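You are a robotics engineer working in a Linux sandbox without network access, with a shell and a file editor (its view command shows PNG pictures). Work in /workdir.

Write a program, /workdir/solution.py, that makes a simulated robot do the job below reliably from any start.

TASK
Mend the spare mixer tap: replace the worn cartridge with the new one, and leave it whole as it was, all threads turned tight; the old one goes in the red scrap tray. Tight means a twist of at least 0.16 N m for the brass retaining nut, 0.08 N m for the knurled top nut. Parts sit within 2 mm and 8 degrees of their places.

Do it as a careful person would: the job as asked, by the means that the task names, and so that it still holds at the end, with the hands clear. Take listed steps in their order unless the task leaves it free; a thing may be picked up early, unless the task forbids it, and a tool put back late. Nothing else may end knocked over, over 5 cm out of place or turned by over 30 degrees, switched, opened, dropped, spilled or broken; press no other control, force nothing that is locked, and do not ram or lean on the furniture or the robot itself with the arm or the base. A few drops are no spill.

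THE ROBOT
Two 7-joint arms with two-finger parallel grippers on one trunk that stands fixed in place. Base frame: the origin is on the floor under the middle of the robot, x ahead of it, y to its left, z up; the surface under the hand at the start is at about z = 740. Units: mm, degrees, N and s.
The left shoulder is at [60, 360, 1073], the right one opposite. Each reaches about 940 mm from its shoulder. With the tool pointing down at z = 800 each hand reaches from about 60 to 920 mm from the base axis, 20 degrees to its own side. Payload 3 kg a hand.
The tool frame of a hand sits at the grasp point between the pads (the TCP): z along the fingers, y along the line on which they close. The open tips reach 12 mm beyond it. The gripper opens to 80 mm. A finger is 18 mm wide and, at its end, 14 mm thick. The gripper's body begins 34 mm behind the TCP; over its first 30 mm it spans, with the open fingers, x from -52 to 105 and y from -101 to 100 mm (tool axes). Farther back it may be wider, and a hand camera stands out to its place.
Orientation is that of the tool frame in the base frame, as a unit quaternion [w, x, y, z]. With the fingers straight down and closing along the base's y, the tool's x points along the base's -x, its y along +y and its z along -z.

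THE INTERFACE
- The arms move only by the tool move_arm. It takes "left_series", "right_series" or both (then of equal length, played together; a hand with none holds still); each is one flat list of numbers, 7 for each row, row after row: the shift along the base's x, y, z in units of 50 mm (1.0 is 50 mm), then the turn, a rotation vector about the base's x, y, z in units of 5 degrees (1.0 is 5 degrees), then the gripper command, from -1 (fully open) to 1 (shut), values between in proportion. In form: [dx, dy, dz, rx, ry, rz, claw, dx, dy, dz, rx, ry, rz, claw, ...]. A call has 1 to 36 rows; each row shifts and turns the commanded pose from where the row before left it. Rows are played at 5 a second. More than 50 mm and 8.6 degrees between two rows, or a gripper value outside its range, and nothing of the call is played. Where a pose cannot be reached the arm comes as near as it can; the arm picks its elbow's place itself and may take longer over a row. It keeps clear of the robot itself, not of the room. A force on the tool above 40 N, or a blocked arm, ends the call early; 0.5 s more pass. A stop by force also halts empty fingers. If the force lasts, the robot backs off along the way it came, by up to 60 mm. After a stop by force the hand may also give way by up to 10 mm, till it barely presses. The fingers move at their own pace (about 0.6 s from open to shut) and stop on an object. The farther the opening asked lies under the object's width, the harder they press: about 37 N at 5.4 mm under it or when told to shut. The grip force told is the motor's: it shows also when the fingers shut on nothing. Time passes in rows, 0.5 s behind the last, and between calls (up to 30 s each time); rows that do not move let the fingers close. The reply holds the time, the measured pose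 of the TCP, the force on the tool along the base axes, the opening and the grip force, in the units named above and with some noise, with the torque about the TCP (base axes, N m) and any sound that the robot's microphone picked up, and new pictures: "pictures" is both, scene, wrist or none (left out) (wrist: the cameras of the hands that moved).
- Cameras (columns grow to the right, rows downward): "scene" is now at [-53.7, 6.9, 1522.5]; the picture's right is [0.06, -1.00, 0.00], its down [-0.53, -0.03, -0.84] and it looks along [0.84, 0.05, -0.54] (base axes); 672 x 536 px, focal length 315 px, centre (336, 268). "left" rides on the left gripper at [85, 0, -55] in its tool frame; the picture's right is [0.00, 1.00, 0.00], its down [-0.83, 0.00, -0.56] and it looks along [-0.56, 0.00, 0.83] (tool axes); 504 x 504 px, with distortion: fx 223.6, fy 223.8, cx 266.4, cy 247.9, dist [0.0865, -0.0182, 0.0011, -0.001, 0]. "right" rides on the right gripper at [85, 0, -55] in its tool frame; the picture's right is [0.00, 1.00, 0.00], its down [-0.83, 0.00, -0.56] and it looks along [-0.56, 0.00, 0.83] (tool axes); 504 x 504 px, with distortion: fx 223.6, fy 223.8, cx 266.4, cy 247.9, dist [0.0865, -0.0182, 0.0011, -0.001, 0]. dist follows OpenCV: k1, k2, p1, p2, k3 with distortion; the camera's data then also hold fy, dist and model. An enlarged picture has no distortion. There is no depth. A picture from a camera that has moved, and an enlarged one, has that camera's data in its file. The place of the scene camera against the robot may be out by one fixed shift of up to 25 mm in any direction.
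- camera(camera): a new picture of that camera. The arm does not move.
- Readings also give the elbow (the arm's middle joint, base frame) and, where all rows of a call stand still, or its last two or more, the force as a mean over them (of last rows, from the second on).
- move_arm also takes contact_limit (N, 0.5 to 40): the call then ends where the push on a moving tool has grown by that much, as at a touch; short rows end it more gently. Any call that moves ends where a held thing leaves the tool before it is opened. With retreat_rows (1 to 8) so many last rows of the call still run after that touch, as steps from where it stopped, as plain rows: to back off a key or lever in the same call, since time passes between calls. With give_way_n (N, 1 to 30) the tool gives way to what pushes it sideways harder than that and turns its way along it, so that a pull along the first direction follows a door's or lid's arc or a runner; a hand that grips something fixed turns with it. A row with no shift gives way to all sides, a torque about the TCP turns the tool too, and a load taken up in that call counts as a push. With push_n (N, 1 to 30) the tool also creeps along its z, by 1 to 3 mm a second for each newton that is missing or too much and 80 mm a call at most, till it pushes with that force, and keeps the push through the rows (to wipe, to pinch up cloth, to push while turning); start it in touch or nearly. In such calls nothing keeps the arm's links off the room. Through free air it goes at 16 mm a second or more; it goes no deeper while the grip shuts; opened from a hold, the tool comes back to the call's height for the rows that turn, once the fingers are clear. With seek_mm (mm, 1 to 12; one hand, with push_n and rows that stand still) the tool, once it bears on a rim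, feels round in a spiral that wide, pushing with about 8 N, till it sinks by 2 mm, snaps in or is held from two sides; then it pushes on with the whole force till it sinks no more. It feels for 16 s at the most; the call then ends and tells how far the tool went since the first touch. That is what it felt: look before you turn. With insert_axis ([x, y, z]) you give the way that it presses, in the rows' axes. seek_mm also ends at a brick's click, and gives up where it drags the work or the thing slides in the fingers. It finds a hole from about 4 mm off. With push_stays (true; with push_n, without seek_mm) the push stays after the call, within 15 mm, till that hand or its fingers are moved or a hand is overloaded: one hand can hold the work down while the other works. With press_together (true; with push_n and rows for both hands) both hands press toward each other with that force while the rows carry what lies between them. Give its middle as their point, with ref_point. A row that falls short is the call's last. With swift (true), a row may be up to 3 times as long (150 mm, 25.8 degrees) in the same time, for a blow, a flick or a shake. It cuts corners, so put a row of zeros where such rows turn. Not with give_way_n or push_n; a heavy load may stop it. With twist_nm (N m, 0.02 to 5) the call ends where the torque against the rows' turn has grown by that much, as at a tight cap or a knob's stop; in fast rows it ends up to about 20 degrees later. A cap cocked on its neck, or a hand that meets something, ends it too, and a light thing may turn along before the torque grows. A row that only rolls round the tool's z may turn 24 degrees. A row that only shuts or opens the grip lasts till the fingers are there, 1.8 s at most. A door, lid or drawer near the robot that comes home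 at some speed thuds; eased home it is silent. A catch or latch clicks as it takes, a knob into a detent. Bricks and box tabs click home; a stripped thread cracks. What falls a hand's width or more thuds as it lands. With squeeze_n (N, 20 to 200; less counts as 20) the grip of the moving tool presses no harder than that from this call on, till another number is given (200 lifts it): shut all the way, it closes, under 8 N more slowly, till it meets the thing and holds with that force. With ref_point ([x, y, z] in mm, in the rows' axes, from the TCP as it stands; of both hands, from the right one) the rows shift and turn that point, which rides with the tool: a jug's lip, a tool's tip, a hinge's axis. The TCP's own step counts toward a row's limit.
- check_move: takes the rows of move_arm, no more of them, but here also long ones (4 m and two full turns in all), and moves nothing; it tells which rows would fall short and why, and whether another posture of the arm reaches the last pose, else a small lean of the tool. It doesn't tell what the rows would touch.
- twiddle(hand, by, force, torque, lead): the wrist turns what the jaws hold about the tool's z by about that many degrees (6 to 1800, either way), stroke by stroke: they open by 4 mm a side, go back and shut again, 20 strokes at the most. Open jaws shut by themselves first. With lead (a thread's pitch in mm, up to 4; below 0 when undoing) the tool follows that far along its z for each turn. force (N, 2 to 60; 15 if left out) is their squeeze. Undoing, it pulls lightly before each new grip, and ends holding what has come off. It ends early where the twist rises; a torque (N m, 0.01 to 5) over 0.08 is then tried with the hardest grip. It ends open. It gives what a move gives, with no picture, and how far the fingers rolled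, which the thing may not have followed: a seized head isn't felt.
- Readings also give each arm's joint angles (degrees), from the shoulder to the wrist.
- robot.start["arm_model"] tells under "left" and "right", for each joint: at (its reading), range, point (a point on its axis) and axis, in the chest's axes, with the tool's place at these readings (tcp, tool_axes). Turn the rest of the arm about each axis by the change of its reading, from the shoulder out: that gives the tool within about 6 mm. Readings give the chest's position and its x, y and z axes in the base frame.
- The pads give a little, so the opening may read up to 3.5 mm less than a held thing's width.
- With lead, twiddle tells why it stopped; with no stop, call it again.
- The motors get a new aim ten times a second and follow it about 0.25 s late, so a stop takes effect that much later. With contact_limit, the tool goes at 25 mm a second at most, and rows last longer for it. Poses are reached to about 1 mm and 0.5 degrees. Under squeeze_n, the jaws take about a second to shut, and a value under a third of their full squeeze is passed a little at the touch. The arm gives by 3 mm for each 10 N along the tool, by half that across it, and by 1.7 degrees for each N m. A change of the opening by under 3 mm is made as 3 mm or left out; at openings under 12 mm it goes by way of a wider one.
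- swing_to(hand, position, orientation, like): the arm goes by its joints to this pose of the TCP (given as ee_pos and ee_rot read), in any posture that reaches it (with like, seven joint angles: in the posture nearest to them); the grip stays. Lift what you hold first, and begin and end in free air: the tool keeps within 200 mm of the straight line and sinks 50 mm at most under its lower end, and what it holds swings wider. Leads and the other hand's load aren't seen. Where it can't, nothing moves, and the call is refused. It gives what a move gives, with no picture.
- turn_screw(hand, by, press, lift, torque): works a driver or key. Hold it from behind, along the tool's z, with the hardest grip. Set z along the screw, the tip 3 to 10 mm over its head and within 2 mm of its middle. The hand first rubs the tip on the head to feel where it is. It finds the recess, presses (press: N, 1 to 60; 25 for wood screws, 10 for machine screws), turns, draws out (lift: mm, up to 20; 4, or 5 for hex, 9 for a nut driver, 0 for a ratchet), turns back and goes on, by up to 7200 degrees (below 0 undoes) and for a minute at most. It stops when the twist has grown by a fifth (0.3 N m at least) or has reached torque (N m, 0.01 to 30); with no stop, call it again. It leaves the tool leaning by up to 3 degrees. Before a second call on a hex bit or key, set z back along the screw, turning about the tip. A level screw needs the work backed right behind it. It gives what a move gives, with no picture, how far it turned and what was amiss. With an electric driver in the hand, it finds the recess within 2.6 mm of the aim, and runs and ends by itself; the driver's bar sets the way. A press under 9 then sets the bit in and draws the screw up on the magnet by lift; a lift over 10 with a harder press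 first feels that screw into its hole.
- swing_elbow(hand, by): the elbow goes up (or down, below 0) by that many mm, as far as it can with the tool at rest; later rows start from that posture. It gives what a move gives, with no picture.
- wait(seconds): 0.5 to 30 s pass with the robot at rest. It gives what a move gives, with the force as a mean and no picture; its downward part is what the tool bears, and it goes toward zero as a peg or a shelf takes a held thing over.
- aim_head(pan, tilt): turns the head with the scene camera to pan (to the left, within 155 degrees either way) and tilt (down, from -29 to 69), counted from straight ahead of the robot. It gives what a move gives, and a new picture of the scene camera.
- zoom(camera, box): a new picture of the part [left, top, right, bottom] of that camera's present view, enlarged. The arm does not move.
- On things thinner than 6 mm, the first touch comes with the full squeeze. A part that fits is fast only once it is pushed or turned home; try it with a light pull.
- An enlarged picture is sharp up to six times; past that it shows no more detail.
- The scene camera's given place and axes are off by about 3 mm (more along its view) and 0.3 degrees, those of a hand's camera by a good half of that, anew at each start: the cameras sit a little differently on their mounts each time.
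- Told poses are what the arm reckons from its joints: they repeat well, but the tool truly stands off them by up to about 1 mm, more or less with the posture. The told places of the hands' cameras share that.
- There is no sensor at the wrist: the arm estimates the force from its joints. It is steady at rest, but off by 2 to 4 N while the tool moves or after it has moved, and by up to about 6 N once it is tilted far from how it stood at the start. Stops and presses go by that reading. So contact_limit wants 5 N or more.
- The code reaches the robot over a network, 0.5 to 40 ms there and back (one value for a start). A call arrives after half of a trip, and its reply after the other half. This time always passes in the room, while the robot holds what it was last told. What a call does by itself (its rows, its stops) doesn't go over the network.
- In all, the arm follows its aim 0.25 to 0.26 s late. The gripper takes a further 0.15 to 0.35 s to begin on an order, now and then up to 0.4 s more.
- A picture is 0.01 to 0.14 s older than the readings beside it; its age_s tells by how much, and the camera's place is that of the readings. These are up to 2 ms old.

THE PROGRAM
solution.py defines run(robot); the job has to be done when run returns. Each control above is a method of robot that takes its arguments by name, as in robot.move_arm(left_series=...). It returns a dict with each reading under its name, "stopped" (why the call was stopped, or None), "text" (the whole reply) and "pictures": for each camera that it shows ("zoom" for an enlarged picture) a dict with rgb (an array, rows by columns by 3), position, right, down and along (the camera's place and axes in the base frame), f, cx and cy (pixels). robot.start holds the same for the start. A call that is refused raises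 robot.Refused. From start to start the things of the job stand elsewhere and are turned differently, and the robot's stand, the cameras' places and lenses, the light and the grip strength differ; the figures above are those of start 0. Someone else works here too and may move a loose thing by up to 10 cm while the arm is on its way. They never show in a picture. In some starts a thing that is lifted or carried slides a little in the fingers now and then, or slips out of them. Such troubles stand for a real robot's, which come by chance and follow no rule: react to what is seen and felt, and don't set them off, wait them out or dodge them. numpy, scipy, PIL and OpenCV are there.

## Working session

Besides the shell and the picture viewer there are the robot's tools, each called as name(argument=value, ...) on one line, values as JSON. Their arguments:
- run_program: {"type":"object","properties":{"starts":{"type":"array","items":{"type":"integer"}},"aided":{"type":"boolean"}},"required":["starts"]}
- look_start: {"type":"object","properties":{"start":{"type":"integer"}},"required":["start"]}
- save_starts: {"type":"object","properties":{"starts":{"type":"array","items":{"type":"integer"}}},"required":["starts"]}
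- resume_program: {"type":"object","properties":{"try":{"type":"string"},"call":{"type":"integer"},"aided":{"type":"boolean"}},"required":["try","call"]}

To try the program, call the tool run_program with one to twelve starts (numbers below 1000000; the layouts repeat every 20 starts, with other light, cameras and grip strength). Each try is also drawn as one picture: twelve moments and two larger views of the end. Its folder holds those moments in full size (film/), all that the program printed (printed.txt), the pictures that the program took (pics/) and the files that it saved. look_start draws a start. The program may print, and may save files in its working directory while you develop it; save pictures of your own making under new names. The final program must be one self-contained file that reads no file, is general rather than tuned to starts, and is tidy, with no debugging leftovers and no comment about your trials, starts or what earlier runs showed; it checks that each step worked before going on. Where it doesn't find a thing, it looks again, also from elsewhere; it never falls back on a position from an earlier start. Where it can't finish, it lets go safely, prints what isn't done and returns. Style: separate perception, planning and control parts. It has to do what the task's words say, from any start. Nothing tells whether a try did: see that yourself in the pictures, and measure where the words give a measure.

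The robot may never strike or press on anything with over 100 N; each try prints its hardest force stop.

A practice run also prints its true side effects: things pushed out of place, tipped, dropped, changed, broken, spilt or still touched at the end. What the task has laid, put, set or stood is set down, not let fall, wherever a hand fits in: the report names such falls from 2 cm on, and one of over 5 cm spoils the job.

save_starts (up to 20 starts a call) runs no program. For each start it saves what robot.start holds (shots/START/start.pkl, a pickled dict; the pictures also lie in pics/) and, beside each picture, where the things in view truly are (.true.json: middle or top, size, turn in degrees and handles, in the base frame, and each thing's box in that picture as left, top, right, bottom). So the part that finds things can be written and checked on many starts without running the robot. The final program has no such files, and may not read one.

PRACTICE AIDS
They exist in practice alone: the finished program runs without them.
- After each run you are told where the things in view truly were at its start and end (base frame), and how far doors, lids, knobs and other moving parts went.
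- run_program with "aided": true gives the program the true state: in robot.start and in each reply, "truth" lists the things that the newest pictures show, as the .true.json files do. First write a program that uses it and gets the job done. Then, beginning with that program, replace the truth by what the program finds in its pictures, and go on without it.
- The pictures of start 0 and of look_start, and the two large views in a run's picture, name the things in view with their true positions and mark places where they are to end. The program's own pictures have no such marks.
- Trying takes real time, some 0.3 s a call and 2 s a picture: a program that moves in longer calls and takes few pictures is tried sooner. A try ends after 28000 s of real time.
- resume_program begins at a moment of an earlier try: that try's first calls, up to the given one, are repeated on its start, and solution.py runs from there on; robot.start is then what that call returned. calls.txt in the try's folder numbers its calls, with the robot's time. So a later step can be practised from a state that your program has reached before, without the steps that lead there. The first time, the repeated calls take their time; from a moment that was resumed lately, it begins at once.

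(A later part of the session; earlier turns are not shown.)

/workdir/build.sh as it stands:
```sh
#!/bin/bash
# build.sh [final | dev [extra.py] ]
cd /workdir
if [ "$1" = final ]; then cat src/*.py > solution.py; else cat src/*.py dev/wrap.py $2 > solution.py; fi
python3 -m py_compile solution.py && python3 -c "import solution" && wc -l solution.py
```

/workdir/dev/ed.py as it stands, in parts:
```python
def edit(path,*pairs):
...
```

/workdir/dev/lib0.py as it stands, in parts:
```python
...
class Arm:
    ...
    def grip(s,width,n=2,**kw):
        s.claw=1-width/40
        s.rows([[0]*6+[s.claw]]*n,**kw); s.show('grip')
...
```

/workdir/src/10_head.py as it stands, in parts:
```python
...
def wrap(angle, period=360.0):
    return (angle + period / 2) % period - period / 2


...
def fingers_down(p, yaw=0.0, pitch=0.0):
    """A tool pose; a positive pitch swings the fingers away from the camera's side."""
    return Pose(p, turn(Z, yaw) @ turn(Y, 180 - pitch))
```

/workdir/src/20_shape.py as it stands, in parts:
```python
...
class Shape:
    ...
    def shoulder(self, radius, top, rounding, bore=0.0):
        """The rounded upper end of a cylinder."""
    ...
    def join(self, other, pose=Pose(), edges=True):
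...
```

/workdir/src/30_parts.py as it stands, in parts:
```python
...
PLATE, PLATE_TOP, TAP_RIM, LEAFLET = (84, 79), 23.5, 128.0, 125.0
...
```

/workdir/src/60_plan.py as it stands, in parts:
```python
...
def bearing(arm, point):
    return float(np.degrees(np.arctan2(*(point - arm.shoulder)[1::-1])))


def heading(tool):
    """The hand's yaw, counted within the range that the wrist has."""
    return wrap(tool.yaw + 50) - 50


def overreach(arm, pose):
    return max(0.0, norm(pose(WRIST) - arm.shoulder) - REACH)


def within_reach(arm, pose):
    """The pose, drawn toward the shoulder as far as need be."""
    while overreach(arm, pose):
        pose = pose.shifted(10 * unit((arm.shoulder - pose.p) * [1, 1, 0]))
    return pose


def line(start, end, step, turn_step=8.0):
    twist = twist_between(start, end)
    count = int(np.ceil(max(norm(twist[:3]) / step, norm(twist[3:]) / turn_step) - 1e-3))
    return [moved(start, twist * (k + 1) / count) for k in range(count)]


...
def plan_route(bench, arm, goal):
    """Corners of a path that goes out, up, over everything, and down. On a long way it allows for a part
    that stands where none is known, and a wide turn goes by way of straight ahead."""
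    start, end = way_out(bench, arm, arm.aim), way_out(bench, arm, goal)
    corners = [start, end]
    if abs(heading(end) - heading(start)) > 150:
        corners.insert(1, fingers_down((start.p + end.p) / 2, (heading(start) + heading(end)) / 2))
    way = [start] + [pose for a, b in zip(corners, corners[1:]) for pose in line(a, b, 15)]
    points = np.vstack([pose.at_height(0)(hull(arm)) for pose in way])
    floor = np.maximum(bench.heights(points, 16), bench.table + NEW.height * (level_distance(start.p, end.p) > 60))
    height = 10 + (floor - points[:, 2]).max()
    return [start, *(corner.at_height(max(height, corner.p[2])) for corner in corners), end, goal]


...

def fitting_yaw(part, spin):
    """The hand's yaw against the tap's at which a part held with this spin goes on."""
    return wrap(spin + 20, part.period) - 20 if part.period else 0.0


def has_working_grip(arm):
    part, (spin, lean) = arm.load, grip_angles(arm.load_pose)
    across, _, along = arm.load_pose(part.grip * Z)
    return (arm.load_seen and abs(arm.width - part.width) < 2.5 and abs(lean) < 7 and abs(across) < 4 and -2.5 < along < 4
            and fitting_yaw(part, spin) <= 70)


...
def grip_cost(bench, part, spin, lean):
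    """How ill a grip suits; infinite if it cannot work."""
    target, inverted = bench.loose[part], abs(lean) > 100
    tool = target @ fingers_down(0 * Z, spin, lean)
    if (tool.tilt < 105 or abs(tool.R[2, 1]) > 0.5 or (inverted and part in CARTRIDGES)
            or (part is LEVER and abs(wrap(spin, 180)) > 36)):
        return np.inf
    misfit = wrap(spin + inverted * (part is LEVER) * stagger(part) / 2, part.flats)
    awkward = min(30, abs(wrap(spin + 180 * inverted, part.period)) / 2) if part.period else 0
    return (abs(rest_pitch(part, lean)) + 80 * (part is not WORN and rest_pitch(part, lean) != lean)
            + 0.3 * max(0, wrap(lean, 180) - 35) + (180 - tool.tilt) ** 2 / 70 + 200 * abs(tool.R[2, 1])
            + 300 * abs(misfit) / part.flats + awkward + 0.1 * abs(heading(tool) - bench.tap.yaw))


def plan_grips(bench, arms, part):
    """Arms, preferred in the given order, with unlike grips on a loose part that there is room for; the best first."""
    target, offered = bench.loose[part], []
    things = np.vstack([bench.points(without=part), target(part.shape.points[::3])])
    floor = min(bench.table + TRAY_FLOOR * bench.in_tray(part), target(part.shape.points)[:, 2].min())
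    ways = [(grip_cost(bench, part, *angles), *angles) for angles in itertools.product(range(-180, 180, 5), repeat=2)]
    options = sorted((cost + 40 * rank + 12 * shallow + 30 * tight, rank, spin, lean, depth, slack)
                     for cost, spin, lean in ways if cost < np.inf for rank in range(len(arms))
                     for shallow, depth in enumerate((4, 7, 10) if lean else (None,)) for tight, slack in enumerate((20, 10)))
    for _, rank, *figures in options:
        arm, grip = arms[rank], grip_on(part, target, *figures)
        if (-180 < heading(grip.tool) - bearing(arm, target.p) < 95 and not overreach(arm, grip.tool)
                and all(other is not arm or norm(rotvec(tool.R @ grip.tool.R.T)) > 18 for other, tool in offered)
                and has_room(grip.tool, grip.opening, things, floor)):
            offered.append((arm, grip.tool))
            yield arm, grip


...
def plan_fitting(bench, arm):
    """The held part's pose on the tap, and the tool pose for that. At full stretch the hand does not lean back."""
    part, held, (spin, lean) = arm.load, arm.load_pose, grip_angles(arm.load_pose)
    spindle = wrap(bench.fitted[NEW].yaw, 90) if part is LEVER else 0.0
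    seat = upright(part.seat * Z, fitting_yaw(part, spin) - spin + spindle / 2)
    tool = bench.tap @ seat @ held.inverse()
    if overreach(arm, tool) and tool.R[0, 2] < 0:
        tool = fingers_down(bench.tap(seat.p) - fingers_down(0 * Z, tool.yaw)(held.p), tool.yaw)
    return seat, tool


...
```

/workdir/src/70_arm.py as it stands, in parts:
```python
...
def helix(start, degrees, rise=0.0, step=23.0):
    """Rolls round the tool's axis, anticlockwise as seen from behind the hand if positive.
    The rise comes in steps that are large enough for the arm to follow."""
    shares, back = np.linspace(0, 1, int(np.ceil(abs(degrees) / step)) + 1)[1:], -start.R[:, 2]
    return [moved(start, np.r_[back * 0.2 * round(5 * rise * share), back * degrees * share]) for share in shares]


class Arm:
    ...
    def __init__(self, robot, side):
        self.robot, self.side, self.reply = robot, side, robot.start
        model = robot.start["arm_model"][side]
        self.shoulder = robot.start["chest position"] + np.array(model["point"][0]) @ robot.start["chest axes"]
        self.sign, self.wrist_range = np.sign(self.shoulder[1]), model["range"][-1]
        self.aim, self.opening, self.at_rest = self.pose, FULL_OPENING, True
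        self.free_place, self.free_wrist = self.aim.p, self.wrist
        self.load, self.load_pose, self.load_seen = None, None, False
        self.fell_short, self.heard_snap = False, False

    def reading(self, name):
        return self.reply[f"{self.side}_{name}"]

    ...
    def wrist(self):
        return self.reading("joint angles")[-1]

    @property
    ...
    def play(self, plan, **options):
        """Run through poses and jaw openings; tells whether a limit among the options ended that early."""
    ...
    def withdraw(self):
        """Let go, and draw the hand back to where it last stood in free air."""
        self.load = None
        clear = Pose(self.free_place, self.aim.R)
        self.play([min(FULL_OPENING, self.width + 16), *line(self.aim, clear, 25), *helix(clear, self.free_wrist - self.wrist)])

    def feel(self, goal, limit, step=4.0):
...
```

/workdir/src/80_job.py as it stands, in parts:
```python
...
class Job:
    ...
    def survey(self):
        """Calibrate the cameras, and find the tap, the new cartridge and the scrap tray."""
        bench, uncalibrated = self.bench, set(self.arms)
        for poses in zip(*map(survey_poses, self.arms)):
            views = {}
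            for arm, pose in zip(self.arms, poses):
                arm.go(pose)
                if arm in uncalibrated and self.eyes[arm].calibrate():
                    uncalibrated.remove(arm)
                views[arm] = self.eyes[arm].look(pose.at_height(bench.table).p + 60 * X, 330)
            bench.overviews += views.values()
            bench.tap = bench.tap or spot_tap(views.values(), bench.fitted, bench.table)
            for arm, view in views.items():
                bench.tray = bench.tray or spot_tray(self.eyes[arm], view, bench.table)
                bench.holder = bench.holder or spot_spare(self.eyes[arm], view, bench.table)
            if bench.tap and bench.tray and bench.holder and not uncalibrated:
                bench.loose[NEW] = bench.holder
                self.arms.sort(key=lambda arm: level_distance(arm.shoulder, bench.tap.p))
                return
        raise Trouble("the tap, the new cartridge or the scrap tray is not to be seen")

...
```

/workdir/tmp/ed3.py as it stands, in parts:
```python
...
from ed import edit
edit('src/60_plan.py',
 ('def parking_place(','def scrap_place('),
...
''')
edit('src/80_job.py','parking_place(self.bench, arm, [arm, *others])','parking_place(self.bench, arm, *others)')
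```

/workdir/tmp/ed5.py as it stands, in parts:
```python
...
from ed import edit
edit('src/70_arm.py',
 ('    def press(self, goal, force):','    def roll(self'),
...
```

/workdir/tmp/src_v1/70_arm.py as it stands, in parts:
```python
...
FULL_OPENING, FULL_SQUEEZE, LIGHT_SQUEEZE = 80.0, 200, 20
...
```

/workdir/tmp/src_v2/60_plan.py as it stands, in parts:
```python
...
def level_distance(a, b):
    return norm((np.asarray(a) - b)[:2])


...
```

```bash
cd /workdir && python3 - <<'EOF'
import json,glob,numpy as np
for s in [*range(20),30,34,35,54,74,1014,500014,999994]:
    fs=glob.glob(f'/workdir/shots/{s}/pics/*.true.json')
    o={t['name']:t for f in fs for t in json.load(open(f))['things']}
    out=[]
    for n in('dome cover','new cartridge','red scrap tray'):
        t=o.get(n); p=None if t is None else np.array(t.get('centre',t.get('top')))
        out.append('-' if p is None else f'{p.round()} y{t["yaw"]+90:.0f} L{np.hypot(p[0]-60,p[1]-360):.0f} R{np.hypot(p[0]-60,p[1]+360):.0f}')
    print(s,' | '.join(out))
EOF
cat dev/mock.py
```

```text
0 [824. 118. 877.] y-3 L801 R901 | [839. 378. 785.] y-3 L779 R1073 | [ 823. -185.  743.] y22 L938 R783
1 [734. 178. 872.] y7 L698 R862 | [703. 431. 781.] y3 L647 R1019 | [ 751. -114.  739.] y9 L838 R733
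2 [810. 135. 887.] y-2 L783 R899 | [824. 402. 795.] y9 L765 R1079 | [ 806. -174.  753.] y-9 L917 R769
3 [745. 189. 873.] y-1 L706 R878 | [747. 453. 782.] y0 L693 R1064 | [ 750. -121.  740.] y18 L841 R730
4 [823. 120. 867.] y-5 L800 R901 | [844. 381. 776.] y-2 L784 R1079 | [ 811. -179.  734.] y-23 L924 R773
5 [815. 114. 885.] y-2 L794 R891 | [819. 380. 794.] y1 L759 R1060 | [ 829. -186.  752.] y7 L943 R788
6 [753.  75. 875.] y0 L749 R818 | [754. 346. 784.] y6 L694 R990 | [ 778. -212.  742.] y-5 L918 R733
7 [684.  99. 883.] y-1 L676 R775 | [692. 387. 792.] y3 L633 R978 | [ 699. -193.  750.] y-5 L845 R660
8 [698.  71. 882.] y-2 L700 R770 | [711. 342. 791.] y2 L651 R957 | [ 703. -237.  749.] y-15 L877 R655
9 [703. 305. 872.] y5 L645 R925 | [682. 577. 781.] y14 L659 R1125 | [749.   7. 739.] y-2 L774 R781
10 [811.  99. 878.] y-2 L795 R880 | [830. 364. 787.] y1 L770 R1057 | [ 830. -199.  745.] y6 L952 R787
11 [755. 168. 881.] y-1 L721 R873 | [760. 427. 790.] y-4 L703 R1053 | [ 739. -130.  748.] y0 L837 R717
12 [694. 153. 884.] y-1 L667 R816 | [692. 430. 793.] y3 L636 R1012 | [ 715. -147.  751.] y-1 L828 R689
13 [782. 136. 869.] y1 L756 R876 | [785. 394. 778.] y-1 L726 R1046 | [ 810. -158.  736.] y3 L911 R777
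14 [731. -13. 873.] y-6 L768 R755 | [765. 277. 782.] y-16 L710 R950 | [ 700. -306.  740.] y4 L924 R642
15 [795.  58. 868.] y-1 L795 R846 | [804. 322. 777.] y-1 L745 R1009 | [ 769. -251.  735.] y14 L936 R717
16 [746. 155. 884.] y5 L716 R858 | [712. 403. 793.] y5 L653 R1004 | [ 815. -105.  751.] y4 L887 R797
17 [684. 114. 884.] y3 L671 R784 | [665. 396. 793.] y4 L606 R968 | [ 682. -201.  751.] y7 L838 R642
18 [762. 168. 877.] y-1 L728 R878 | [773. 438. 786.] y-3 L717 R1070 | [ 775. -125.  744.] y-3 L864 R753
19 [753. 156. 886.] y7 L722 R864 | [715. 406. 794.] y8 L657 R1008 | [ 784. -148.  752.] y4 L884 R754
30 [811.  99. 877.] y-2 L795 R880 | [830. 364. 786.] y1 L770 R1057 | [ 830. -199.  744.] y6 L952 R787
34 [731. -13. 874.] y-6 L768 R755 | [765. 277. 783.] y-16 L710 R950 | [ 700. -306.  741.] y4 L924 R642
35 [795.  58. 881.] y-1 L795 R846 | [804. 322. 790.] y-1 L745 R1009 | [ 769. -251.  748.] y14 L936 R717
54 [731. -13. 882.] y-6 L768 R755 | [765. 277. 791.] y-16 L710 R950 | [ 700. -306.  749.] y4 L924 R642
74 [731. -13. 887.] y-6 L768 R755 | [765. 277. 796.] y-16 L710 R950 | [ 700. -305.  754.] y4 L923 R642
1014 [731. -13. 870.] y-6 L768 R755 | [765. 277. 779.] y-16 L710 R950 | [ 700. -306.  737.] y4 L924 R642
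500014 [731. -13. 869.] y-6 L768 R755 | [765. 277. 778.] y-16 L710 R950 | [ 700. -306.  736.] y4 L924 R642
999994 [731. -13. 871.] y-6 L768 R755 | [765. 277. 780.] y-16 L710 R950 | [ 700. -306.  738.] y4 L924 R642
"""crude offline stand-in for the robot: python3 dev/mock.py [slip: part nth-carry tilt dx dy heading]"""
import sys,os,glob,pickle,copy
os.makedirs('/workdir/tmp/mock',exist_ok=True); os.chdir('/workdir/tmp/mock'); os.system('rm -f *.jpg')
for f in sorted(glob.glob('/workdir/src/*.py'))+['/workdir/dev/wrap.py']: exec(compile(open(f).read(),f,'exec'))
class Mock:
    class Refused(Exception): pass
    def __init__(s,tap=(734,178,734.5,6.7),slip=None):
        s.start=pickle.load(open('/workdir/shots/1/start.pkl','rb')); s.slip=slip; s.carries=0; s.t=0; s.F=0; s.sunk=np.zeros(3)
        s.tap=upright(tap[:3],tap[3]); s.tray=s.tap@upright([0,-295,0],90); s.hand={}; s.w={}; s.held={}; s.q7={}; s.mount={}
        for h in('left','right'):
            s.hand[h]=Pose(s.start[h+'_ee_pos'],Rotation.from_quat(np.roll(s.start[h+'_ee_rot'],-1)).as_matrix()); s.w[h]=80; s.held[h]=None; s.q7[h]=s.start[h+'_joint angles'][-1]
            l=s.start['pictures'][h]; s.mount[h]=s.hand[h].inverse()@Pose(l['position'],np.array([l[a] for a in('right','down','along')]).T)
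        s.P={p:s.tap@Pose(p.seat*Z) for p in(WORN,BRASS_NUT,DOME,LEVER,TOP_NUT)}; s.P[NEW]=s.tap@upright([0,265,5],4); s.ang={BRASS_NUT:0,TOP_NUT:0}
    def reply(s,stopped=None,**k):
        r=dict(stopped=stopped,text=stopped or '',clock=round(s.t,1),**k)
        for h,p in s.hand.items():
            r.update({h+'_ee_pos':list(p.p),h+'_ee_rot':list(np.roll(Rotation.from_matrix(p.R).as_quat(),1)),h+'_width':round(s.w[h],1),h+'_joint angles':[0]*6+[round(s.q7[h],1)],h+'_ft_force':[0,0,s.F],h+'_torque':[0,0,0],h+'_grip_force':38})
        return r
    def check_move(s,**k): return dict(text='every row is in reach')
    def swing_to(s,hand,position,orientation,like): s.hand[hand]=fingers_down(position); s.q7[hand]=0; return s.reply()
    def wait(s,seconds): s.t+=1; return s.reply()
    def twiddle(s,hand,by,**k):
        d=min(by,s.ang[TOP_NUT]); s.ang[TOP_NUT]-=d; s.held[hand]=None; s.w[hand]=36; s.P[TOP_NUT]=s.P[TOP_NUT].at_height(s.floor(TOP_NUT,s.P[TOP_NUT]))
        return s.reply('twist asked' if d<by else None,**{'fingers rolled':d})
    def ontap(s,q): return level_distance(q.p,s.tap.p)<3
    def floor(s,p,q):
        if s.ontap(q): return s.tap.p[2]+p.seat+s.ang.get(p,0)/360*p.pitch
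        return s.tap.p[2]+(4 if level_distance(q.p,s.tray.p)<60 else 23.5 if (abs(s.tap.inverse()(q.p))[:2]<PLATE).all() else 0)
    def drop(s,p,q): s.P[p]=q.shifted((s.floor(p,q)-q(p.shape.points)[:,2].min())*Z)
    def move_arm(s,contact_limit=None,twist_nm=None,squeeze_n=None,**k):
        (key,rows),=k.items(); h=key.split('_')[0]; rows=np.reshape(rows,(-1,7)); assert 1<=len(rows)<=36; s.t+=.6
        sh=np.array([60,360 if h=='left' else -360,1073])
        for r in rows:
            a=s.hand[h]; d,w=r[:3]*50,r[3:6]*5; assert norm(d)<=50.01 and (norm(w)<8.61 or norm(np.cross(w,a.R[:,2]))<.3 and norm(w)<24.01 and norm(d)<1),(d,w)
            b=moved(a,np.r_[d,w]); s.t+=.2; az=lambda p:np.degrees(np.arctan2(*(p.p-sh)[1::-1]))
            q7=s.q7[h]-.93*w@a.R[:,2]-(az(b)-az(a))
            if norm(b(WRIST)-sh)>810 or (b.tilt>170 and not -209<q7<125): r=s.reply(); r['text']=f'out of reach {q7:.0f}'; return r
            if b.tilt>178 and abs(b.yaw)<12 and abs(q7)<100 and norm(w)<8.6: q7=b.yaw-az(b)
            if s.held[h]:
                p,rel=s.held[h]; q=b@rel; low=q(p.shape.points)[:,2].min()-s.floor(p,q)
                if p.pitch and s.ontap(q) and (low<1.5 or s.ang[p]<360*p.turns):
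                    n=min(360*p.turns,s.ang[p]+w[2])
                    if n<0 and p.period: assert twist_nm; return s.reply('torque asked')
                    if low>3 and n<360*p.turns: assert contact_limit; return s.reply('force asked')
                    s.ang[p]=max(n,0)
                    if abs(w[2])>1: q=q.at_height(s.floor(p,q)); s.held[h]=p,b.inverse()@q; low=0
                if low<-.6 and d[2]<0: s.hand[h]=b.shifted(-low*Z); s.P[p]=q.shifted(-low*Z); return s.reply('force asked' if contact_limit else 'overload')
                s.P[p]=q
                if s.slip and p.name.startswith(s.slip[0]) and norm(d[:2])>10 and 100<level_distance(b.p,s.tap.p)<135 and s.carries>=0:
                    s.carries+=1
                    if s.carries>=s.slip[1]:
                        s.carries=-1; s.held[h]=None; s.w[h]=0; s.drop(p,Pose(s.tap([*s.slip[3:5],0]),turn(Z,s.slip[5])@turn(Y,s.slip[2]))); return s.reply('the held thing left the tool')
            s.hand[h]=b; s.q7[h]=q7; want=(1-r[6])*40
            assert b(hand_points(s.w[h]))[:,2].min()>s.tap.p[2]-1,'hand in table'
            if s.held[h] and want>s.w[h]+1:
                p,_=s.held[h]; s.held[h]=None; q=s.P[p]
                if not any(x and x[0] is p for x in s.held.values()):
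                    L('   ~ released',p.name,PS(q)); s.drop(p,upright(q.p,q.yaw) if q.tilt<40 else q)
            if not s.held[h]:
                was=s.w[h]; s.w[h]=want
                for p,q in sorted(s.P.items(),key=lambda x:x[0].width):
                    if norm(q(p.waist*Z)-b(6*Z))<9 and want<p.width<was: s.held[h]=p,b.inverse()@q; s.w[h]=p.width
        return s.reply()
    def zoom(s,camera,box):
        l=s.start['pictures'][camera]; cam=s.hand[camera]@s.mount[camera]; k=504/(box[2]-box[0])
        c=cv2.undistortPoints(np.array([[[(box[0]+box[2])/2,(box[1]+box[3])/2]]]),np.array([[l['f'],0,l['cx']],[0,l['f'],l['cy']],[0,0,1]]),np.array(l['dist'],float))[0,0]
        im=np.full((504,504,3),190,np.uint8); pic=dict(rgb=im,f=l['f']*k,cx=252-c[0]*l['f']*k,cy=252-c[1]*l['f']*k); v=View(pic,cam,Shape())
        for sh,q,col in((TRAY_SHAPE,s.tray,(200,30,30)),(NEW.shape,s.P[NEW],(60,90,230))):
            if cam.inverse()(q(sh.points))[:,2].min()>10: cv2.fillConvexPoly(im,cv2.convexHull(v.project(q(sh.points)).astype(np.int32)),col)
        world=Shape().join(tap_shape({},True),s.tap).join(gripper_shape(s.w[camera]),s.hand[camera])
        for p,q in s.P.items(): world.join(p.shape,q)
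        for sh,q in((world,Pose()),(TRAY_SHAPE,s.tray),(pads_shape(s.w[camera]),s.hand[camera])):
            P,T=v.outline(sh,q); e=1.6 if sh is TRAY_SHAPE else 1 if sh is world else .3
            for a,b in zip(v.project(q(P-T*e)),v.project(q(P+T*e))): cv2.line(im,tuple((a*16).astype(int)),tuple((b*16).astype(int)),(0,0,0),1,cv2.LINE_AA,4)
        return dict(pictures=dict(zoom=pic))
def _tensor(s):
    if s._tensor is None:
        g=cv2.GaussianBlur(s.rgb.max(2).clip(0,190).astype(np.float32),(0,0),1.2); xx,yy,xy=(cv2.Sobel(g,5,*o) for o in((2,0),(0,2),(1,1)))
        m=np.hypot(xx-yy,2*xy)+1e-6; s._tensor=np.dstack([(190-g)/35,(xx-yy)/m,2*xy/m]).astype(np.float32)
    return s._tensor
View.count=0; View.tensor=property(_tensor); turned_to_marks=lambda v,p:p
if __name__=='__main__':
    a=sys.argv[1:]; m=Mock(slip=(a[0],*map(float,a[1:])) if a else None,**({'tap':eval(os.environ['TAP'])} if 'TAP' in os.environ else {})); run(m)
    print(m.t,m.ang.values()); [print(p.name,PS(m.tap.inverse()@q)) for p,q in m.P.items()]
```

```bash
cd /workdir && python3 - <<'EOF'
import sys; sys.path.insert(0,'dev')
from ed import edit
edit('src/70_arm.py',
'''        self.sign, self.wrist_range = np.sign(self.shoulder[1]), model["range"][-1]
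''',
'''        self.sign, self.wrist_sense = np.sign(self.shoulder[1]), -np.sign(np.dot(model["axis"][-1], model["tool_axes"][2]))
        self.wrist_range = np.sort(np.multiply(self.wrist_sense, model["range"][-1]))
''',
'''        return self.reading("joint angles")[-1]
''',
'''        """The last joint's angle, anticlockwise as seen from behind the hand. The two arms are mirror images."""
        return self.wrist_sense * self.reading("joint angles")[-1]
''',
'''        self.play([min(FULL_OPENING, self.width + 16), *line(self.aim, clear, 25), *helix(clear, self.free_wrist - self.wrist)])
''',
'''        way = [*line(self.aim, clear, 25), *helix(clear, self.free_wrist - self.wrist)]
        with suppress(OutOfReach):
            self.play([min(FULL_OPENING, self.width + 16), *way])
''')
edit('src/60_plan.py',
'''def heading(tool):
    """The hand's yaw, counted within the range that the wrist has."""
    return wrap(tool.yaw + 50) - 50
''',
'''def heading(arm, tool):
    """The hand's yaw, counted from the middle of the wrist's range."""
    return wrap(tool.yaw - arm.wrist_range.mean())
''',
'''    corners = [start, end]
    if abs(heading(end) - heading(start)) > 150:
        corners.insert(1, fingers_down((start.p + end.p) / 2, (heading(start) + heading(end)) / 2))
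''',
'''    corners, swing = [start, end], heading(arm, end) - heading(arm, start)
    if abs(swing) > 150:
        corners.insert(1, fingers_down((start.p + end.p) / 2, start.yaw + swing / 2))
''',
'''def within_reach(arm, pose):
''',
'''def unfitness(bench, arm):
    """What speaks against an arm's working on the tap: that it does not reach it, and then how far off the spare is."""
    return max(5.0, overreach(arm, fingers_down(bench.tap(TAP_RIM * Z)))), level_distance(arm.shoulder, bench.holder.p)


def within_reach(arm, pose):
''',
'''def fitting_yaw(part, spin):
    """The hand's yaw against the tap's at which a part held with this spin goes on."""
    return wrap(spin + 20, part.period) - 20 if part.period else 0.0
''',
'''def fitting_yaw(arm, spin):
    """The hand's yaw against the tap's at which its load, held with this spin, goes on."""
    return wrap(spin + 20 * arm.sign, arm.load.period) - 20 * arm.sign if arm.load.period else 0.0
''',
'''and fitting_yaw(part, spin) <= 70)''','''and arm.sign * fitting_yaw(arm, spin) <= 70)''',
'''0.1 * abs(heading(tool) - bench.tap.yaw))''','''0.1 * abs(wrap(tool.yaw - bench.tap.yaw)))''',
'''        if (-180 < heading(grip.tool) - bearing(arm, target.p) < 95 and''','''        if (abs(heading(arm, grip.tool) - bearing(arm, target.p)) < 138 and''',
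'''fitting_yaw(part, spin) - spin + spindle / 2)''','''fitting_yaw(arm, spin) - spin + spindle / 2)''')
edit('src/80_job.py',
'''key=lambda arm: level_distance(arm.shoulder, bench.tap.p))
                return''','''key=lambda arm: unfitness(bench, arm))
                return''')
edit('dev/mock.py',
"s.q7[h]=s.start[h+'_joint angles'][-1]","s.q7[h]=s.start[h+'_joint angles'][-1]",
"q7=s.q7[h]-.93*w@a.R[:,2]-(az(b)-az(a))","sg=1 if h=='left' else -1; q7=s.q7[h]-sg*(.93*w@a.R[:,2]+(az(b)-az(a)))",
"q7=b.yaw-az(b)","q7=sg*(b.yaw-az(b))")
EOF
grep -n 'heading(\|fitting_yaw\|wrist' src/*.py | cut -c1-170; (TAP='(731,-60,735,-6)' timeout 500 python3 dev/mock.py; grep -v '^  [0-9]\|^    #' tmp/mock/log.txt | cut -c1-150 | grep '^>\|^!\|~')
```

```text
src/60_plan.py:82:    """The fingers, the gripper's body, its camera and the wrist, in the tool's frame."""
src/60_plan.py:112:WRIST, REACH = -210 * Z, 797.0      # the wrist in the tool's frame, and how far it gets from the shoulder
src/60_plan.py:121:def heading(arm, tool):
src/60_plan.py:122:    """The hand's yaw, counted from the middle of the wrist's range."""
src/60_plan.py:123:    return wrap(tool.yaw - arm.wrist_range.mean())
src/60_plan.py:162:    corners, swing = [start, end], heading(arm, end) - heading(arm, start)
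src/60_plan.py:251:def fitting_yaw(arm, spin):
src/60_plan.py:260:            and arm.sign * fitting_yaw(arm, spin) <= 70)
src/60_plan.py:293:        if (abs(heading(arm, grip.tool) - bearing(arm, target.p)) < 138 and not overreach(arm, grip.tool)
src/60_plan.py:327:    seat = upright(part.seat * Z, fitting_yaw(arm, spin) - spin + spindle / 2)
src/70_arm.py:26:        self.sign, self.wrist_sense = np.sign(self.shoulder[1]), -np.sign(np.dot(model["axis"][-1], model["tool_axes"][2]))
src/70_arm.py:27:        self.wrist_range = np.sort(np.multiply(self.wrist_sense, model["range"][-1]))
src/70_arm.py:29:        self.free_place, self.free_wrist = self.aim.p, self.wrist
src/70_arm.py:49:    def wrist(self):
src/70_arm.py:51:        return self.wrist_sense * self.reading("joint angles")[-1]
src/70_arm.py:55:        """How far the wrist can still roll anticlockwise and clockwise."""
src/70_arm.py:56:        return self.wrist_range[1] - 12 - self.wrist, self.wrist - self.wrist_range[0] - 12
src/70_arm.py:119:        self.free_place, self.free_wrist = self.aim.p, self.wrist
src/70_arm.py:129:            self.free_place, self.free_wrist = self.aim.p, self.wrist
src/70_arm.py:135:        way = [*line(self.aim, clear, 25), *helix(clear, self.free_wrist - self.wrist)]
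src/70_arm.py:180:        """Open, roll the wrist, and shut again on the same nut; if a place is given, stand upright there."""
The tap is mended, and the worn cartridge is in the scrap tray.
470.9999999999911 dict_values([np.float64(2.627272727272378), np.float64(0.0)])
worn cartridge [ -22.01 -333.01    4.  ] yaw 0.0 tilt 0.0
brass nut [  0.01  -0.   122.31] yaw 2.6 tilt 0.0
dome cover [  0.04  -0.01 128.5 ] yaw 0.0 tilt 0.0
lever [  0.03  -0.01 147.  ] yaw 0.0 tilt 0.0
top nut [  0.09  -0.02 161.  ] yaw -9.6 tilt 0.0
new cartridge [ 0.03 -0.   86.5 ] yaw -0.0 tilt 0.0
> survey 
> note_table 
> remove top nut
> take_off top nut
   ~ released top nut [730.95 -59.93 896.18] yaw 75.0 tilt 0.0
   ~ released top nut [731.   -59.98 896.85] yaw 15.0 tilt 0.0
   ~ released top nut [730.98 -60.04 897.51] yaw -45.0 tilt 0.0
   ~ released top nut [730.92 -60.06 898.18] yaw -105.0 tilt 0.0
   ~ released top nut [730.88 -60.01 898.85] yaw -165.0 tilt 0.0
> set_down left 
   ~ released top nut [544.79  80.34 735.01] yaw -6.0 tilt 0.0
> remove lever
> take_off lever
> set_down left 
   ~ released lever [ 521.11 -143.46  735.  ] yaw -6.0 tilt 0.0
> remove dome cover
> take_off dome cover
> set_down left 
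   ~ released dome cover [555.65 184.7  735.01] yaw -6.0 tilt 0.0
> remove brass nut
> take_off brass nut
   ~ released brass nut [730.99 -59.99 858.34] yaw 75.0 tilt 0.0
   ~ released brass nut [731.   -60.   859.59] yaw 15.0 tilt 0.0
   ~ released brass nut [731.   -60.   860.84] yaw -45.0 tilt 0.0
   ~ released brass nut [730.99 -60.   861.84] yaw -165.0 tilt 0.0
> set_down left 
   ~ released brass nut [533.68 -24.16 734.3 ] yaw -6.0 tilt 0.0
> scrap worn cartridge
> take_off worn cartridge
> set_down left 
   ~ released worn cartridge [ 480.31 -244.8   735.  ] yaw -6.0 tilt 0.0
> pick_up worn cartridge 
> find_tray right
> set_down right 
   ~ released worn cartridge [ 674.31 -388.89  739.  ] yaw -6.0 tilt 0.0
> find_tray right
> install new cartridge
> pick_up new cartridge 
   ~ released new cartridge [731.03 -60.   821.5 ] yaw -6.0 tilt 0.0
> install brass nut
> pick_up brass nut 
   ~ released brass nut [731.01 -60.01 861.8 ] yaw -6.0 tilt 0.0
   ~ released brass nut [731.   -59.99 861.34] yaw 75.2 tilt 0.0
   ~ released brass nut [730.97 -60.01 860.33] yaw -167.6 tilt 0.0
   ~ released brass nut [731.01 -60.02 859.33] yaw -47.8 tilt 0.0
   ~ released brass nut [731.   -59.99 858.33] yaw 72.2 tilt 0.0
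   ~ released brass nut [731.01 -60.01 858.01] yaw -3.4 tilt 0.0
> install dome cover
> pick_up dome cover 
   ~ released dome cover [731.03 -60.02 863.51] yaw -6.0 tilt 0.0
> install lever
> pick_up lever 
   ~ released lever [731.03 -60.01 882.  ] yaw -6.0 tilt 0.0
> install top nut
> pick_up top nut 
   ~ released top nut [731.09 -60.02 899.21] yaw -5.6 tilt 0.0
   ~ released top nut [731.03 -59.94 898.58] yaw 75.5 tilt 0.0
   ~ released top nut [730.94 -60.03 898.04] yaw -167.2 tilt 0.0
   ~ released top nut [731.07 -60.07 897.51] yaw -47.4 tilt 0.0
   ~ released top nut [731.04 -59.94 896.97] yaw 72.6 tilt 0.0
   ~ released top nut [730.94 -60.03 896.44] yaw -167.4 tilt 0.0
   ~ released top nut [731.09 -60.03 896.  ] yaw -15.6 tilt 0.0
> recheck lever
> stand_clear 
```

```bash
cd /workdir && (TAP='(760,-90,735,-6)' timeout 500 python3 dev/mock.py; grep -v '^  [0-9]\|^    #' tmp/mock/log.txt | cut -c1-150 | grep '^>\|^!\|~' | grep -v 'released top nut\|released brass')
cat > dev/right.py <<'EOF'

def unfitness(bench, arm): return arm.sign
EOF
./build.sh dev dev/right.py
```

```text
The tap is mended, and the worn cartridge is in the scrap tray.
498.3999999999908 dict_values([np.float64(2.5999999999997456), np.float64(0.0)])
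worn cartridge [ -22.   -333.01    4.  ] yaw -0.0 tilt 0.0
brass nut [  0.02  -0.   122.31] yaw 2.6 tilt 0.0
dome cover [  0.03  -0.01 128.5 ] yaw 0.0 tilt 0.0
lever [  0.03  -0.01 147.  ] yaw 0.0 tilt 0.0
top nut [  0.1   -0.03 161.  ] yaw -9.8 tilt 0.0
new cartridge [ 0.03 -0.   86.5 ] yaw 0.0 tilt 0.0
> survey 
> note_table 
> remove top nut
> take_off top nut
> set_down right 
> remove lever
> take_off lever
> set_down right 
   ~ released lever [572.11  35.39 735.  ] yaw -6.0 tilt 0.0
> remove dome cover
> take_off dome cover
> set_down right 
   ~ released dome cover [ 537.54 -292.81  735.01] yaw -6.0 tilt 0.0
> remove brass nut
> take_off brass nut
> set_down right 
> scrap worn cartridge
> take_off worn cartridge
> find_tray right
> set_down right 
   ~ released worn cartridge [ 703.31 -418.88  739.  ] yaw -6.0 tilt 0.0
> find_tray right
> install new cartridge
> pick_up new cartridge 
> set_down left 
   ~ released new cartridge [583.1  139.78 735.  ] yaw -6.0 tilt 0.0
> pick_up new cartridge 
   ~ released new cartridge [760.03 -90.   821.5 ] yaw -6.0 tilt 0.0
> install brass nut
> pick_up brass nut 
> install dome cover
> pick_up dome cover 
   ~ released dome cover [760.03 -90.02 863.51] yaw -6.0 tilt 0.0
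> install lever
> pick_up lever 
   ~ released lever [760.03 -90.01 882.  ] yaw -6.0 tilt 0.0
> install top nut
> pick_up top nut 
> recheck lever
> stand_clear 
1976 solution.py
```

run_program(starts=[14,34,54], aided=true)

```text
start 14: the program ran to its end; ended at 632 s after 383 calls; force stops 1, the hardest at 40 N; side effects: none; picture: runs/056_start14/film.png
truly, at the start (base frame, mm): spare mixer tap middle [720.0, -12.0, 800.0], turned -96.0 degrees; new cartridge middle [765.0, 277.0, 782.0], turned -106.0 degrees; tap lever middle [699.0, -9.0, 893.0], turned -96.0 degrees; dome cover middle [731.0, -13.0, 873.0], turned -96.0 degrees; knurled top nut middle [731.0, -13.0, 903.0], turned -96.0 degrees; red scrap tray top [700.0, -306.0, 740.0], turned -86.0 degrees; scrap tray middle [700.0, -306.0, 748.0], turned -86.0 degrees; spares tray middle [765.0, 277.0, 745.0], turned -106.0 degrees
truly, at the end (base frame, mm): spare mixer tap middle [719.0, -12.0, 800.0], turned -96.0 degrees; new cartridge middle [730.0, -13.0, 863.0], turned -93.0 degrees; tap lever middle [698.0, -11.0, 893.0], turned -95.0 degrees; dome cover middle [730.0, -13.0, 873.0], turned -97.0 degrees; knurled top nut middle [730.0, -13.0, 903.0], turned -89.0 degrees; worn cartridge middle [678.0, -344.0, 781.0], turned -103.0 degrees; red scrap tray top [700.0, -306.0, 740.0], turned -86.0 degrees
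The tap is mended, and the worn cartridge is in the scrap tray.

start 34: the program ran to its end; ended at 654 s after 406 calls; force stops 0; side effects: none; picture: runs/056_start34/film.png
truly, at the start (base frame, mm): spare mixer tap middle [720.0, -12.0, 801.0], turned -96.0 degrees; new cartridge middle [765.0, 277.0, 783.0], turned -106.0 degrees; tap lever middle [699.0, -9.0, 894.0], turned -96.0 degrees; dome cover middle [731.0, -13.0, 874.0], turned -96.0 degrees; knurled top nut middle [731.0, -13.0, 905.0], turned -96.0 degrees; red scrap tray top [700.0, -306.0, 741.0], turned -86.0 degrees; scrap tray middle [700.0, -306.0, 750.0], turned -86.0 degrees; spares tray middle [765.0, 277.0, 746.0], turned -106.0 degrees
truly, at the end (base frame, mm): spare mixer tap middle [719.0, -12.0, 801.0], turned -96.0 degrees; new cartridge middle [730.0, -14.0, 864.0], turned -93.0 degrees; tap lever middle [698.0, -10.0, 894.0], turned -96.0 degrees; dome cover middle [730.0, -13.0, 874.0], turned -94.0 degrees; knurled top nut middle [730.0, -13.0, 905.0], turned -89.0 degrees; worn cartridge middle [680.0, -345.0, 782.0], turned -96.0 degrees; red scrap tray top [700.0, -306.0, 741.0], turned -86.0 degrees
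Setback: the dome cover is not where it was
The tap is mended, and the worn cartridge is in the scrap tray.

start 54: the program ran to its end; ended at 726 s after 467 calls; force stops 0; side effects: none; picture: runs/056_start54/film.png
truly, at the start (base frame, mm): spare mixer tap middle [720.0, -12.0, 809.0], turned -96.0 degrees; new cartridge middle [765.0, 277.0, 791.0], turned -106.0 degrees; tap lever middle [699.0, -9.0, 902.0], turned -96.0 degrees; dome cover middle [731.0, -13.0, 882.0], turned -96.0 degrees; knurled top nut middle [731.0, -13.0, 912.0], turned -96.0 degrees; red scrap tray top [700.0, -306.0, 749.0], turned -86.0 degrees; scrap tray middle [700.0, -306.0, 757.0], turned -86.0 degrees; spares tray middle [765.0, 277.0, 754.0], turned -106.0 degrees
truly, at the end (base frame, mm): spare mixer tap middle [719.0, -12.0, 809.0], turned -96.0 degrees; new cartridge middle [730.0, -13.0, 872.0], turned -93.0 degrees; tap lever middle [698.0, -10.0, 902.0], turned -96.0 degrees; dome cover middle [731.0, -13.0, 882.0], turned -85.0 degrees; knurled top nut middle [731.0, -13.0, 912.0], turned -93.0 degrees; worn cartridge middle [680.0, -345.0, 790.0], turned -97.0 degrees; red scrap tray top [700.0, -306.0, 749.0], turned -86.0 degrees
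Setback: the brass nut does not go on
Setback: the dome cover is not where it was
Setback: the fingers met something on the way to the dome cover
Setback: the dome cover is not where it was
The tap is mended, and the worn cartridge is in the scrap tray.
```

```bash
cd /workdir && for r in 056_start34 056_start54; do echo == $r; grep -n -v '^  [0-9]\|^    #' runs/$r/log.txt | cut -c1-190 | sed -n '8,200p'; done
```

```text
== 056_start34
70:> remove lever
71:> take_off lever
83:   = seat lever [  0.19  -0.06 147.83] yaw -0.6 tilt 5.0 tap [731.04 -12.76 736.45] yaw -6.2 tilt 0.0
89:> set_down right 
94:   = held lever [-0.39 -0.08 13.67] [-0.03 -0.13  0.24]
98:> remove dome cover
99:> take_off dome cover
105:   = seat dome cover [  0.22  -0.04 128.18] yaw 0.0 tilt 0.0 tap [731.24 -12.84 736.13] yaw -6.2 tilt 0.0
111:> set_down right 
115:   = held dome cover [ 0.2  -0.04 13.26] [ 0.13 -0.4   0.19]
119:> remove brass nut
120:> take_off brass nut
126:   = seat brass nut [ -0.32   0.06 123.3 ] yaw 0.3 tilt 0.0 tap [731.06 -12.72 736.21] yaw -6.3 tilt 0.0
151:> set_down right 
155:   = held brass nut [-0.35  0.03 18.6 ] [ 0.34 -0.03  0.74]
159:> scrap worn cartridge
160:> take_off worn cartridge
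166:   = seat worn cartridge [-0.03 -0.08 86.2 ] yaw 0.2 tilt 0.0 tap [730.98 -12.83 736.28] yaw -6.4 tilt 0.0
172:> find_tray right
176:> set_down right 
180:   = held worn cartridge [ 0.32 -0.15 54.53] [-0.12 -0.66  0.73]
184:> find_tray right
189:> install new cartridge
190:> pick_up new cartridge 
192:   = grip left [764.45 277.53 797.47] yaw -16.5 tilt 0.0 spin, lean [-0.  0.] open 44.8
196:   = grip left [764.99 277.   797.74] yaw -16.3 tilt 0.0 spin, lean [0. 0.] open 44.8
202:> set_down left 
206:   = held new cartridge [-1.01  0.05 54.87] [-0.2  -0.91  3.12]
210:> pick_up new cartridge 
212:   = grip right [432.86 -71.62 791.78] yaw -3.3 tilt 0.0 spin, lean [-0.  0.] open 44.8
216:   = grip right [432.67 -71.66 791.64] yaw -6.0 tilt 0.0 spin, lean [0. 0.] open 44.8
226:   = held new cartridge [-0.61 -0.01 55.35] [-0.   -0.74  1.57]
252:   = put [-0.63 -0.99 -0.77]
259:   = seat new cartridge [-0.7  -0.68 86.6 ] yaw 3.4 tilt 0.0 tap [730.85 -13.01 736.35] yaw -6.5 tilt 0.0
260:> install brass nut
261:> pick_up brass nut 
262:   = grip right [530.97  -5.36 756.7 ] yaw -5.2 tilt 0.0 spin, lean [0. 0.] open 57.5
266:   = grip right [531.07  -5.53 756.66] yaw -5.4 tilt 0.0 spin, lean [-0.  0.] open 57.5
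276:   = held brass nut [-0.11 -0.05 18.86] [-0.   -0.14  0.31]
286:   = put [-0.51 -0.34  4.66]
305:   = seat brass nut [ -0.21  -0.09 123.17] yaw -1.6 tilt 0.0 tap [730.78 -13.04 736.42] yaw -6.6 tilt 0.0
306:> install dome cover
307:> pick_up dome cover 
308:   = grip right [ 508.3  -214.54  750.24] yaw -6.4 tilt 0.0 spin, lean [0. 0.] open 68.0
315:! measure right dome cover  the dome cover is not where it was
316:> free_hands 
319:> hunt dome cover
337:   = examined [ 503.51 -221.46  751.42] 0.69 [ 505.45 -229.23  736.66] yaw -2.3 tilt 0.0 0
338:> install dome cover
339:> pick_up dome cover 
340:   = grip right [ 505.45 -229.23  750.16] yaw -7.3 tilt 0.0 spin, lean [-5.  0.] open 68.0
344:   = grip right [ 505.19 -229.    750.01] yaw -7.2 tilt 0.0 spin, lean [-5.  0.] open 68.0
354:   = held dome cover [ 0.82 -0.07 13.34] [-0.23  0.48  5.02]
367:   = put [-0.15 -0.37  0.01]
374:   = seat dome cover [  0.24  -0.23 127.81] yaw 5.0 tilt 0.0 tap [730.73 -13.34 736.05] yaw -6.6 tilt 0.0
375:> install lever
376:> pick_up lever 
377:   = grip right [543.38 113.7  750.63] yaw -5.8 tilt 0.0 spin, lean [0. 0.] open 61.5
382:   = grip right [543.65 114.06 750.55] yaw -4.9 tilt 0.0 spin, lean [0. 0.] open 61.5
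393:   = held lever [ 0.07 -0.1  13.53] [-0.12 -0.15 -0.35]
404:   = put [-0.57 -0.15  0.21]
418:   = seat lever [  0.24  -0.07 147.68] yaw 1.5 tilt 4.9 tap [730.61 -13.24 736.25] yaw -6.7 tilt 0.0
419:> install top nut
420:> pick_up top nut 
421:   = grip right [ 518.97 -109.85  751.22] yaw -6.0 tilt 0.0 spin, lean [0. 0.] open 42.6
425:   = grip right [ 518.33 -109.83  751.49] yaw -5.6 tilt 0.0 spin, lean [0. 0.] open 42.6
435:   = held top nut [-0.96  0.03 16.01] [ 0.35 -0.85 -0.02]
446:   = put [ 0.72 -0.28  2.26]
470:   = seat top nut [ -0.18  -0.16 161.06] yaw 0.1 tilt 0.0 tap [730.7  -13.2  736.19] yaw -6.6 tilt 0.0
471:> recheck lever
482:   = seat lever [ -0.35  -0.39 147.34] yaw 0.7 tilt 2.0 tap [730.95 -13.24 736.04] yaw -6.6 tilt 0.0
483:> stand_clear 
== 056_start54
70:> remove lever
71:> take_off lever
83:   = seat lever [  0.63   0.27 147.06] yaw 0.6 tilt 5.0 tap [730.85 -13.19 744.75] yaw -6.4 tilt 0.0
89:> set_down right 
94:   = held lever [-0.18 -0.04 13.92] [-0.35  0.13  0.13]
98:> remove dome cover
99:> take_off dome cover
105:   = seat dome cover [  0.31   0.07 127.9 ] yaw -0.2 tilt 0.0 tap [731.03 -13.11 744.31] yaw -6.5 tilt 0.0
111:> set_down right 
115:   = held dome cover [-0.26  0.05 13.5 ] [ 0.12 -0.97 -0.35]
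119:> remove brass nut
120:> take_off brass nut
126:   = seat brass nut [ -0.31  -0.08 123.16] yaw 0.0 tilt 0.0 tap [730.76 -13.25 744.26] yaw -6.5 tilt 0.0
151:> set_down right 
155:   = held brass nut [-0.16  0.07 18.3 ] [0.12 0.06 0.41]
159:> scrap worn cartridge
160:> take_off worn cartridge
166:   = seat worn cartridge [-0.06 -0.01 86.24] yaw 0.2 tilt 0.0 tap [730.65 -13.27 744.29] yaw -6.6 tilt 0.0
172:> find_tray right
176:> set_down right 
180:   = held worn cartridge [ 0.51  0.13 54.51] [ 0.13 -0.52 -1.01]
184:> find_tray right
189:> install new cartridge
190:> pick_up new cartridge 
192:   = grip left [763.5  277.32 805.66] yaw -16.3 tilt 0.0 spin, lean [0. 0.] open 44.8
196:   = grip left [764.66 277.07 804.84] yaw -16.1 tilt 0.0 spin, lean [0. 0.] open 44.8
202:> set_down left 
206:   = held new cartridge [-0.22 -0.1  56.14] [-0.11 -0.54 -2.88]
210:> pick_up new cartridge 
212:   = grip right [432.85 -70.06 799.79] yaw -9.2 tilt 0.0 spin, lean [0. 0.] open 44.8
216:   = grip right [432.56 -70.31 799.78] yaw -10.3 tilt 0.0 spin, lean [-0.  0.] open 44.8
226:   = held new cartridge [-0.33  0.3  54.65] [ 0.33 -0.48  0.3 ]
254:   = put [-0.31  0.18 -0.3 ]
261:   = seat new cartridge [-0.18 -0.01 86.44] yaw 3.9 tilt 0.0 tap [730.56 -13.32 744.47] yaw -6.6 tilt 0.0
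262:> install brass nut
263:> pick_up brass nut 
264:   = grip right [531.38  -5.46 764.8 ] yaw -6.1 tilt 0.0 spin, lean [0. 0.] open 57.5
268:   = grip right [530.59  -5.68 764.61] yaw -6.2 tilt 0.0 spin, lean [0. 0.] open 57.5
278:   = held brass nut [ 0.29 -0.03 19.25] [-0.23  0.13 -0.21]
292:   = put [-0.4   0.08  8.63]
293:! install brass nut the brass nut does not go on
294:> free_hands 
299:   = held brass nut [-0.16 -0.04 23.39] [-0.23 -0.04 -1.25]
300:> install brass nut
305:   = held brass nut [-0.14 -0.05 23.37] [-0.23 -0.02 -1.24]
315:   = put [-0.18 -0.01  4.5 ]
334:   = seat brass nut [ -0.05   0.03 123.16] yaw 0.3 tilt 0.0 tap [730.8  -13.34 744.63] yaw -6.6 tilt 0.0
335:> install dome cover
336:> pick_up dome cover 
337:   = grip right [ 507.25 -214.88  757.8 ] yaw -6.8 tilt 0.0 spin, lean [0. 0.] open 68.0
344:! measure right dome cover  the dome cover is not where it was
345:> free_hands 
348:> hunt dome cover
366:   = examined [ 501.46 -197.25  759.63] 0.81 [ 501.7  -202.23  744.33] yaw -8.7 tilt 0.0 0
367:> install dome cover
368:> pick_up dome cover 
369:   = grip right [ 501.7  -202.23  757.83] yaw -8.7 tilt 0.0 spin, lean [-0.  0.] open 68.0
376:   = grip right [ 501.7  -202.23  757.83] yaw -8.7 tilt 0.0 spin, lean [-0.  0.] open 68.0
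380:! pick_up dome cover  the fingers met something on the way to the dome cover
381:> free_hands 
384:> install dome cover
385:> pick_up dome cover 
386:   = grip right [ 501.7  -202.23  757.83] yaw 11.3 tilt 0.0 spin, lean [20.  0.] open 68.0
393:! measure right dome cover  the dome cover is not where it was
394:> free_hands 
397:> hunt dome cover
415:   = examined [ 506.64 -251.02  759.63] 0.66 [ 510.13 -257.64  744.16] yaw -9.7 tilt 0.0 0
416:> install dome cover
417:> pick_up dome cover 
418:   = grip right [ 510.13 -257.64  757.66] yaw -24.7 tilt 0.0 spin, lean [-15.   0.] open 68.0
422:   = grip right [ 510.66 -257.44  757.66] yaw -24.5 tilt 0.0 spin, lean [-15.   0.] open 68.0
432:   = held dome cover [ 0.11  0.03 13.36] [-0.21 -0.77 14.95]
447:   = put [ 0.54  0.19 -0.42]
454:   = seat dome cover [  0.32   0.03 127.81] yaw 14.8 tilt 0.0 tap [730.81 -13.38 744.28] yaw -6.7 tilt 0.0
455:> install lever
456:> pick_up lever 
457:   = grip right [544.54 114.31 758.58] yaw -6.3 tilt 0.0 spin, lean [0. 0.] open 61.5
462:   = grip right [544.38 113.3  758.32] yaw -6.0 tilt 0.0 spin, lean [-0.  0.] open 61.5
473:   = held lever [ 0.17  0.07 13.47] [ 0.23 -0.04 -0.37]
484:   = put [-0.1   0.09  0.42]
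498:   = seat lever [  0.14  -0.15 148.01] yaw 2.7 tilt 4.9 tap [730.72 -13.4  743.94] yaw -6.7 tilt 0.0
499:> install top nut
500:> pick_up top nut 
501:   = grip right [ 519.21 -110.04  759.13] yaw -6.2 tilt 0.0 spin, lean [0. 0.] open 42.6
505:   = grip right [ 518.48 -110.19  759.18] yaw -6.4 tilt 0.0 spin, lean [0. 0.] open 42.6
515:   = held top nut [-0.67  0.15 16.35] [ 0.12 -0.76 -0.08]
526:   = put [0.42 0.31 2.57]
550:   = seat top nut [  0.25   0.17 160.74] yaw -0.3 tilt 0.0 tap [730.61 -13.4  744.14] yaw -6.7 tilt 0.0
551:> recheck lever
564:   = seat lever [ -0.09  -0.2  147.1 ] yaw 1.3 tilt 1.1 tap [730.58 -13.37 744.17] yaw -6.7 tilt 0.0
565:> stand_clear 
```

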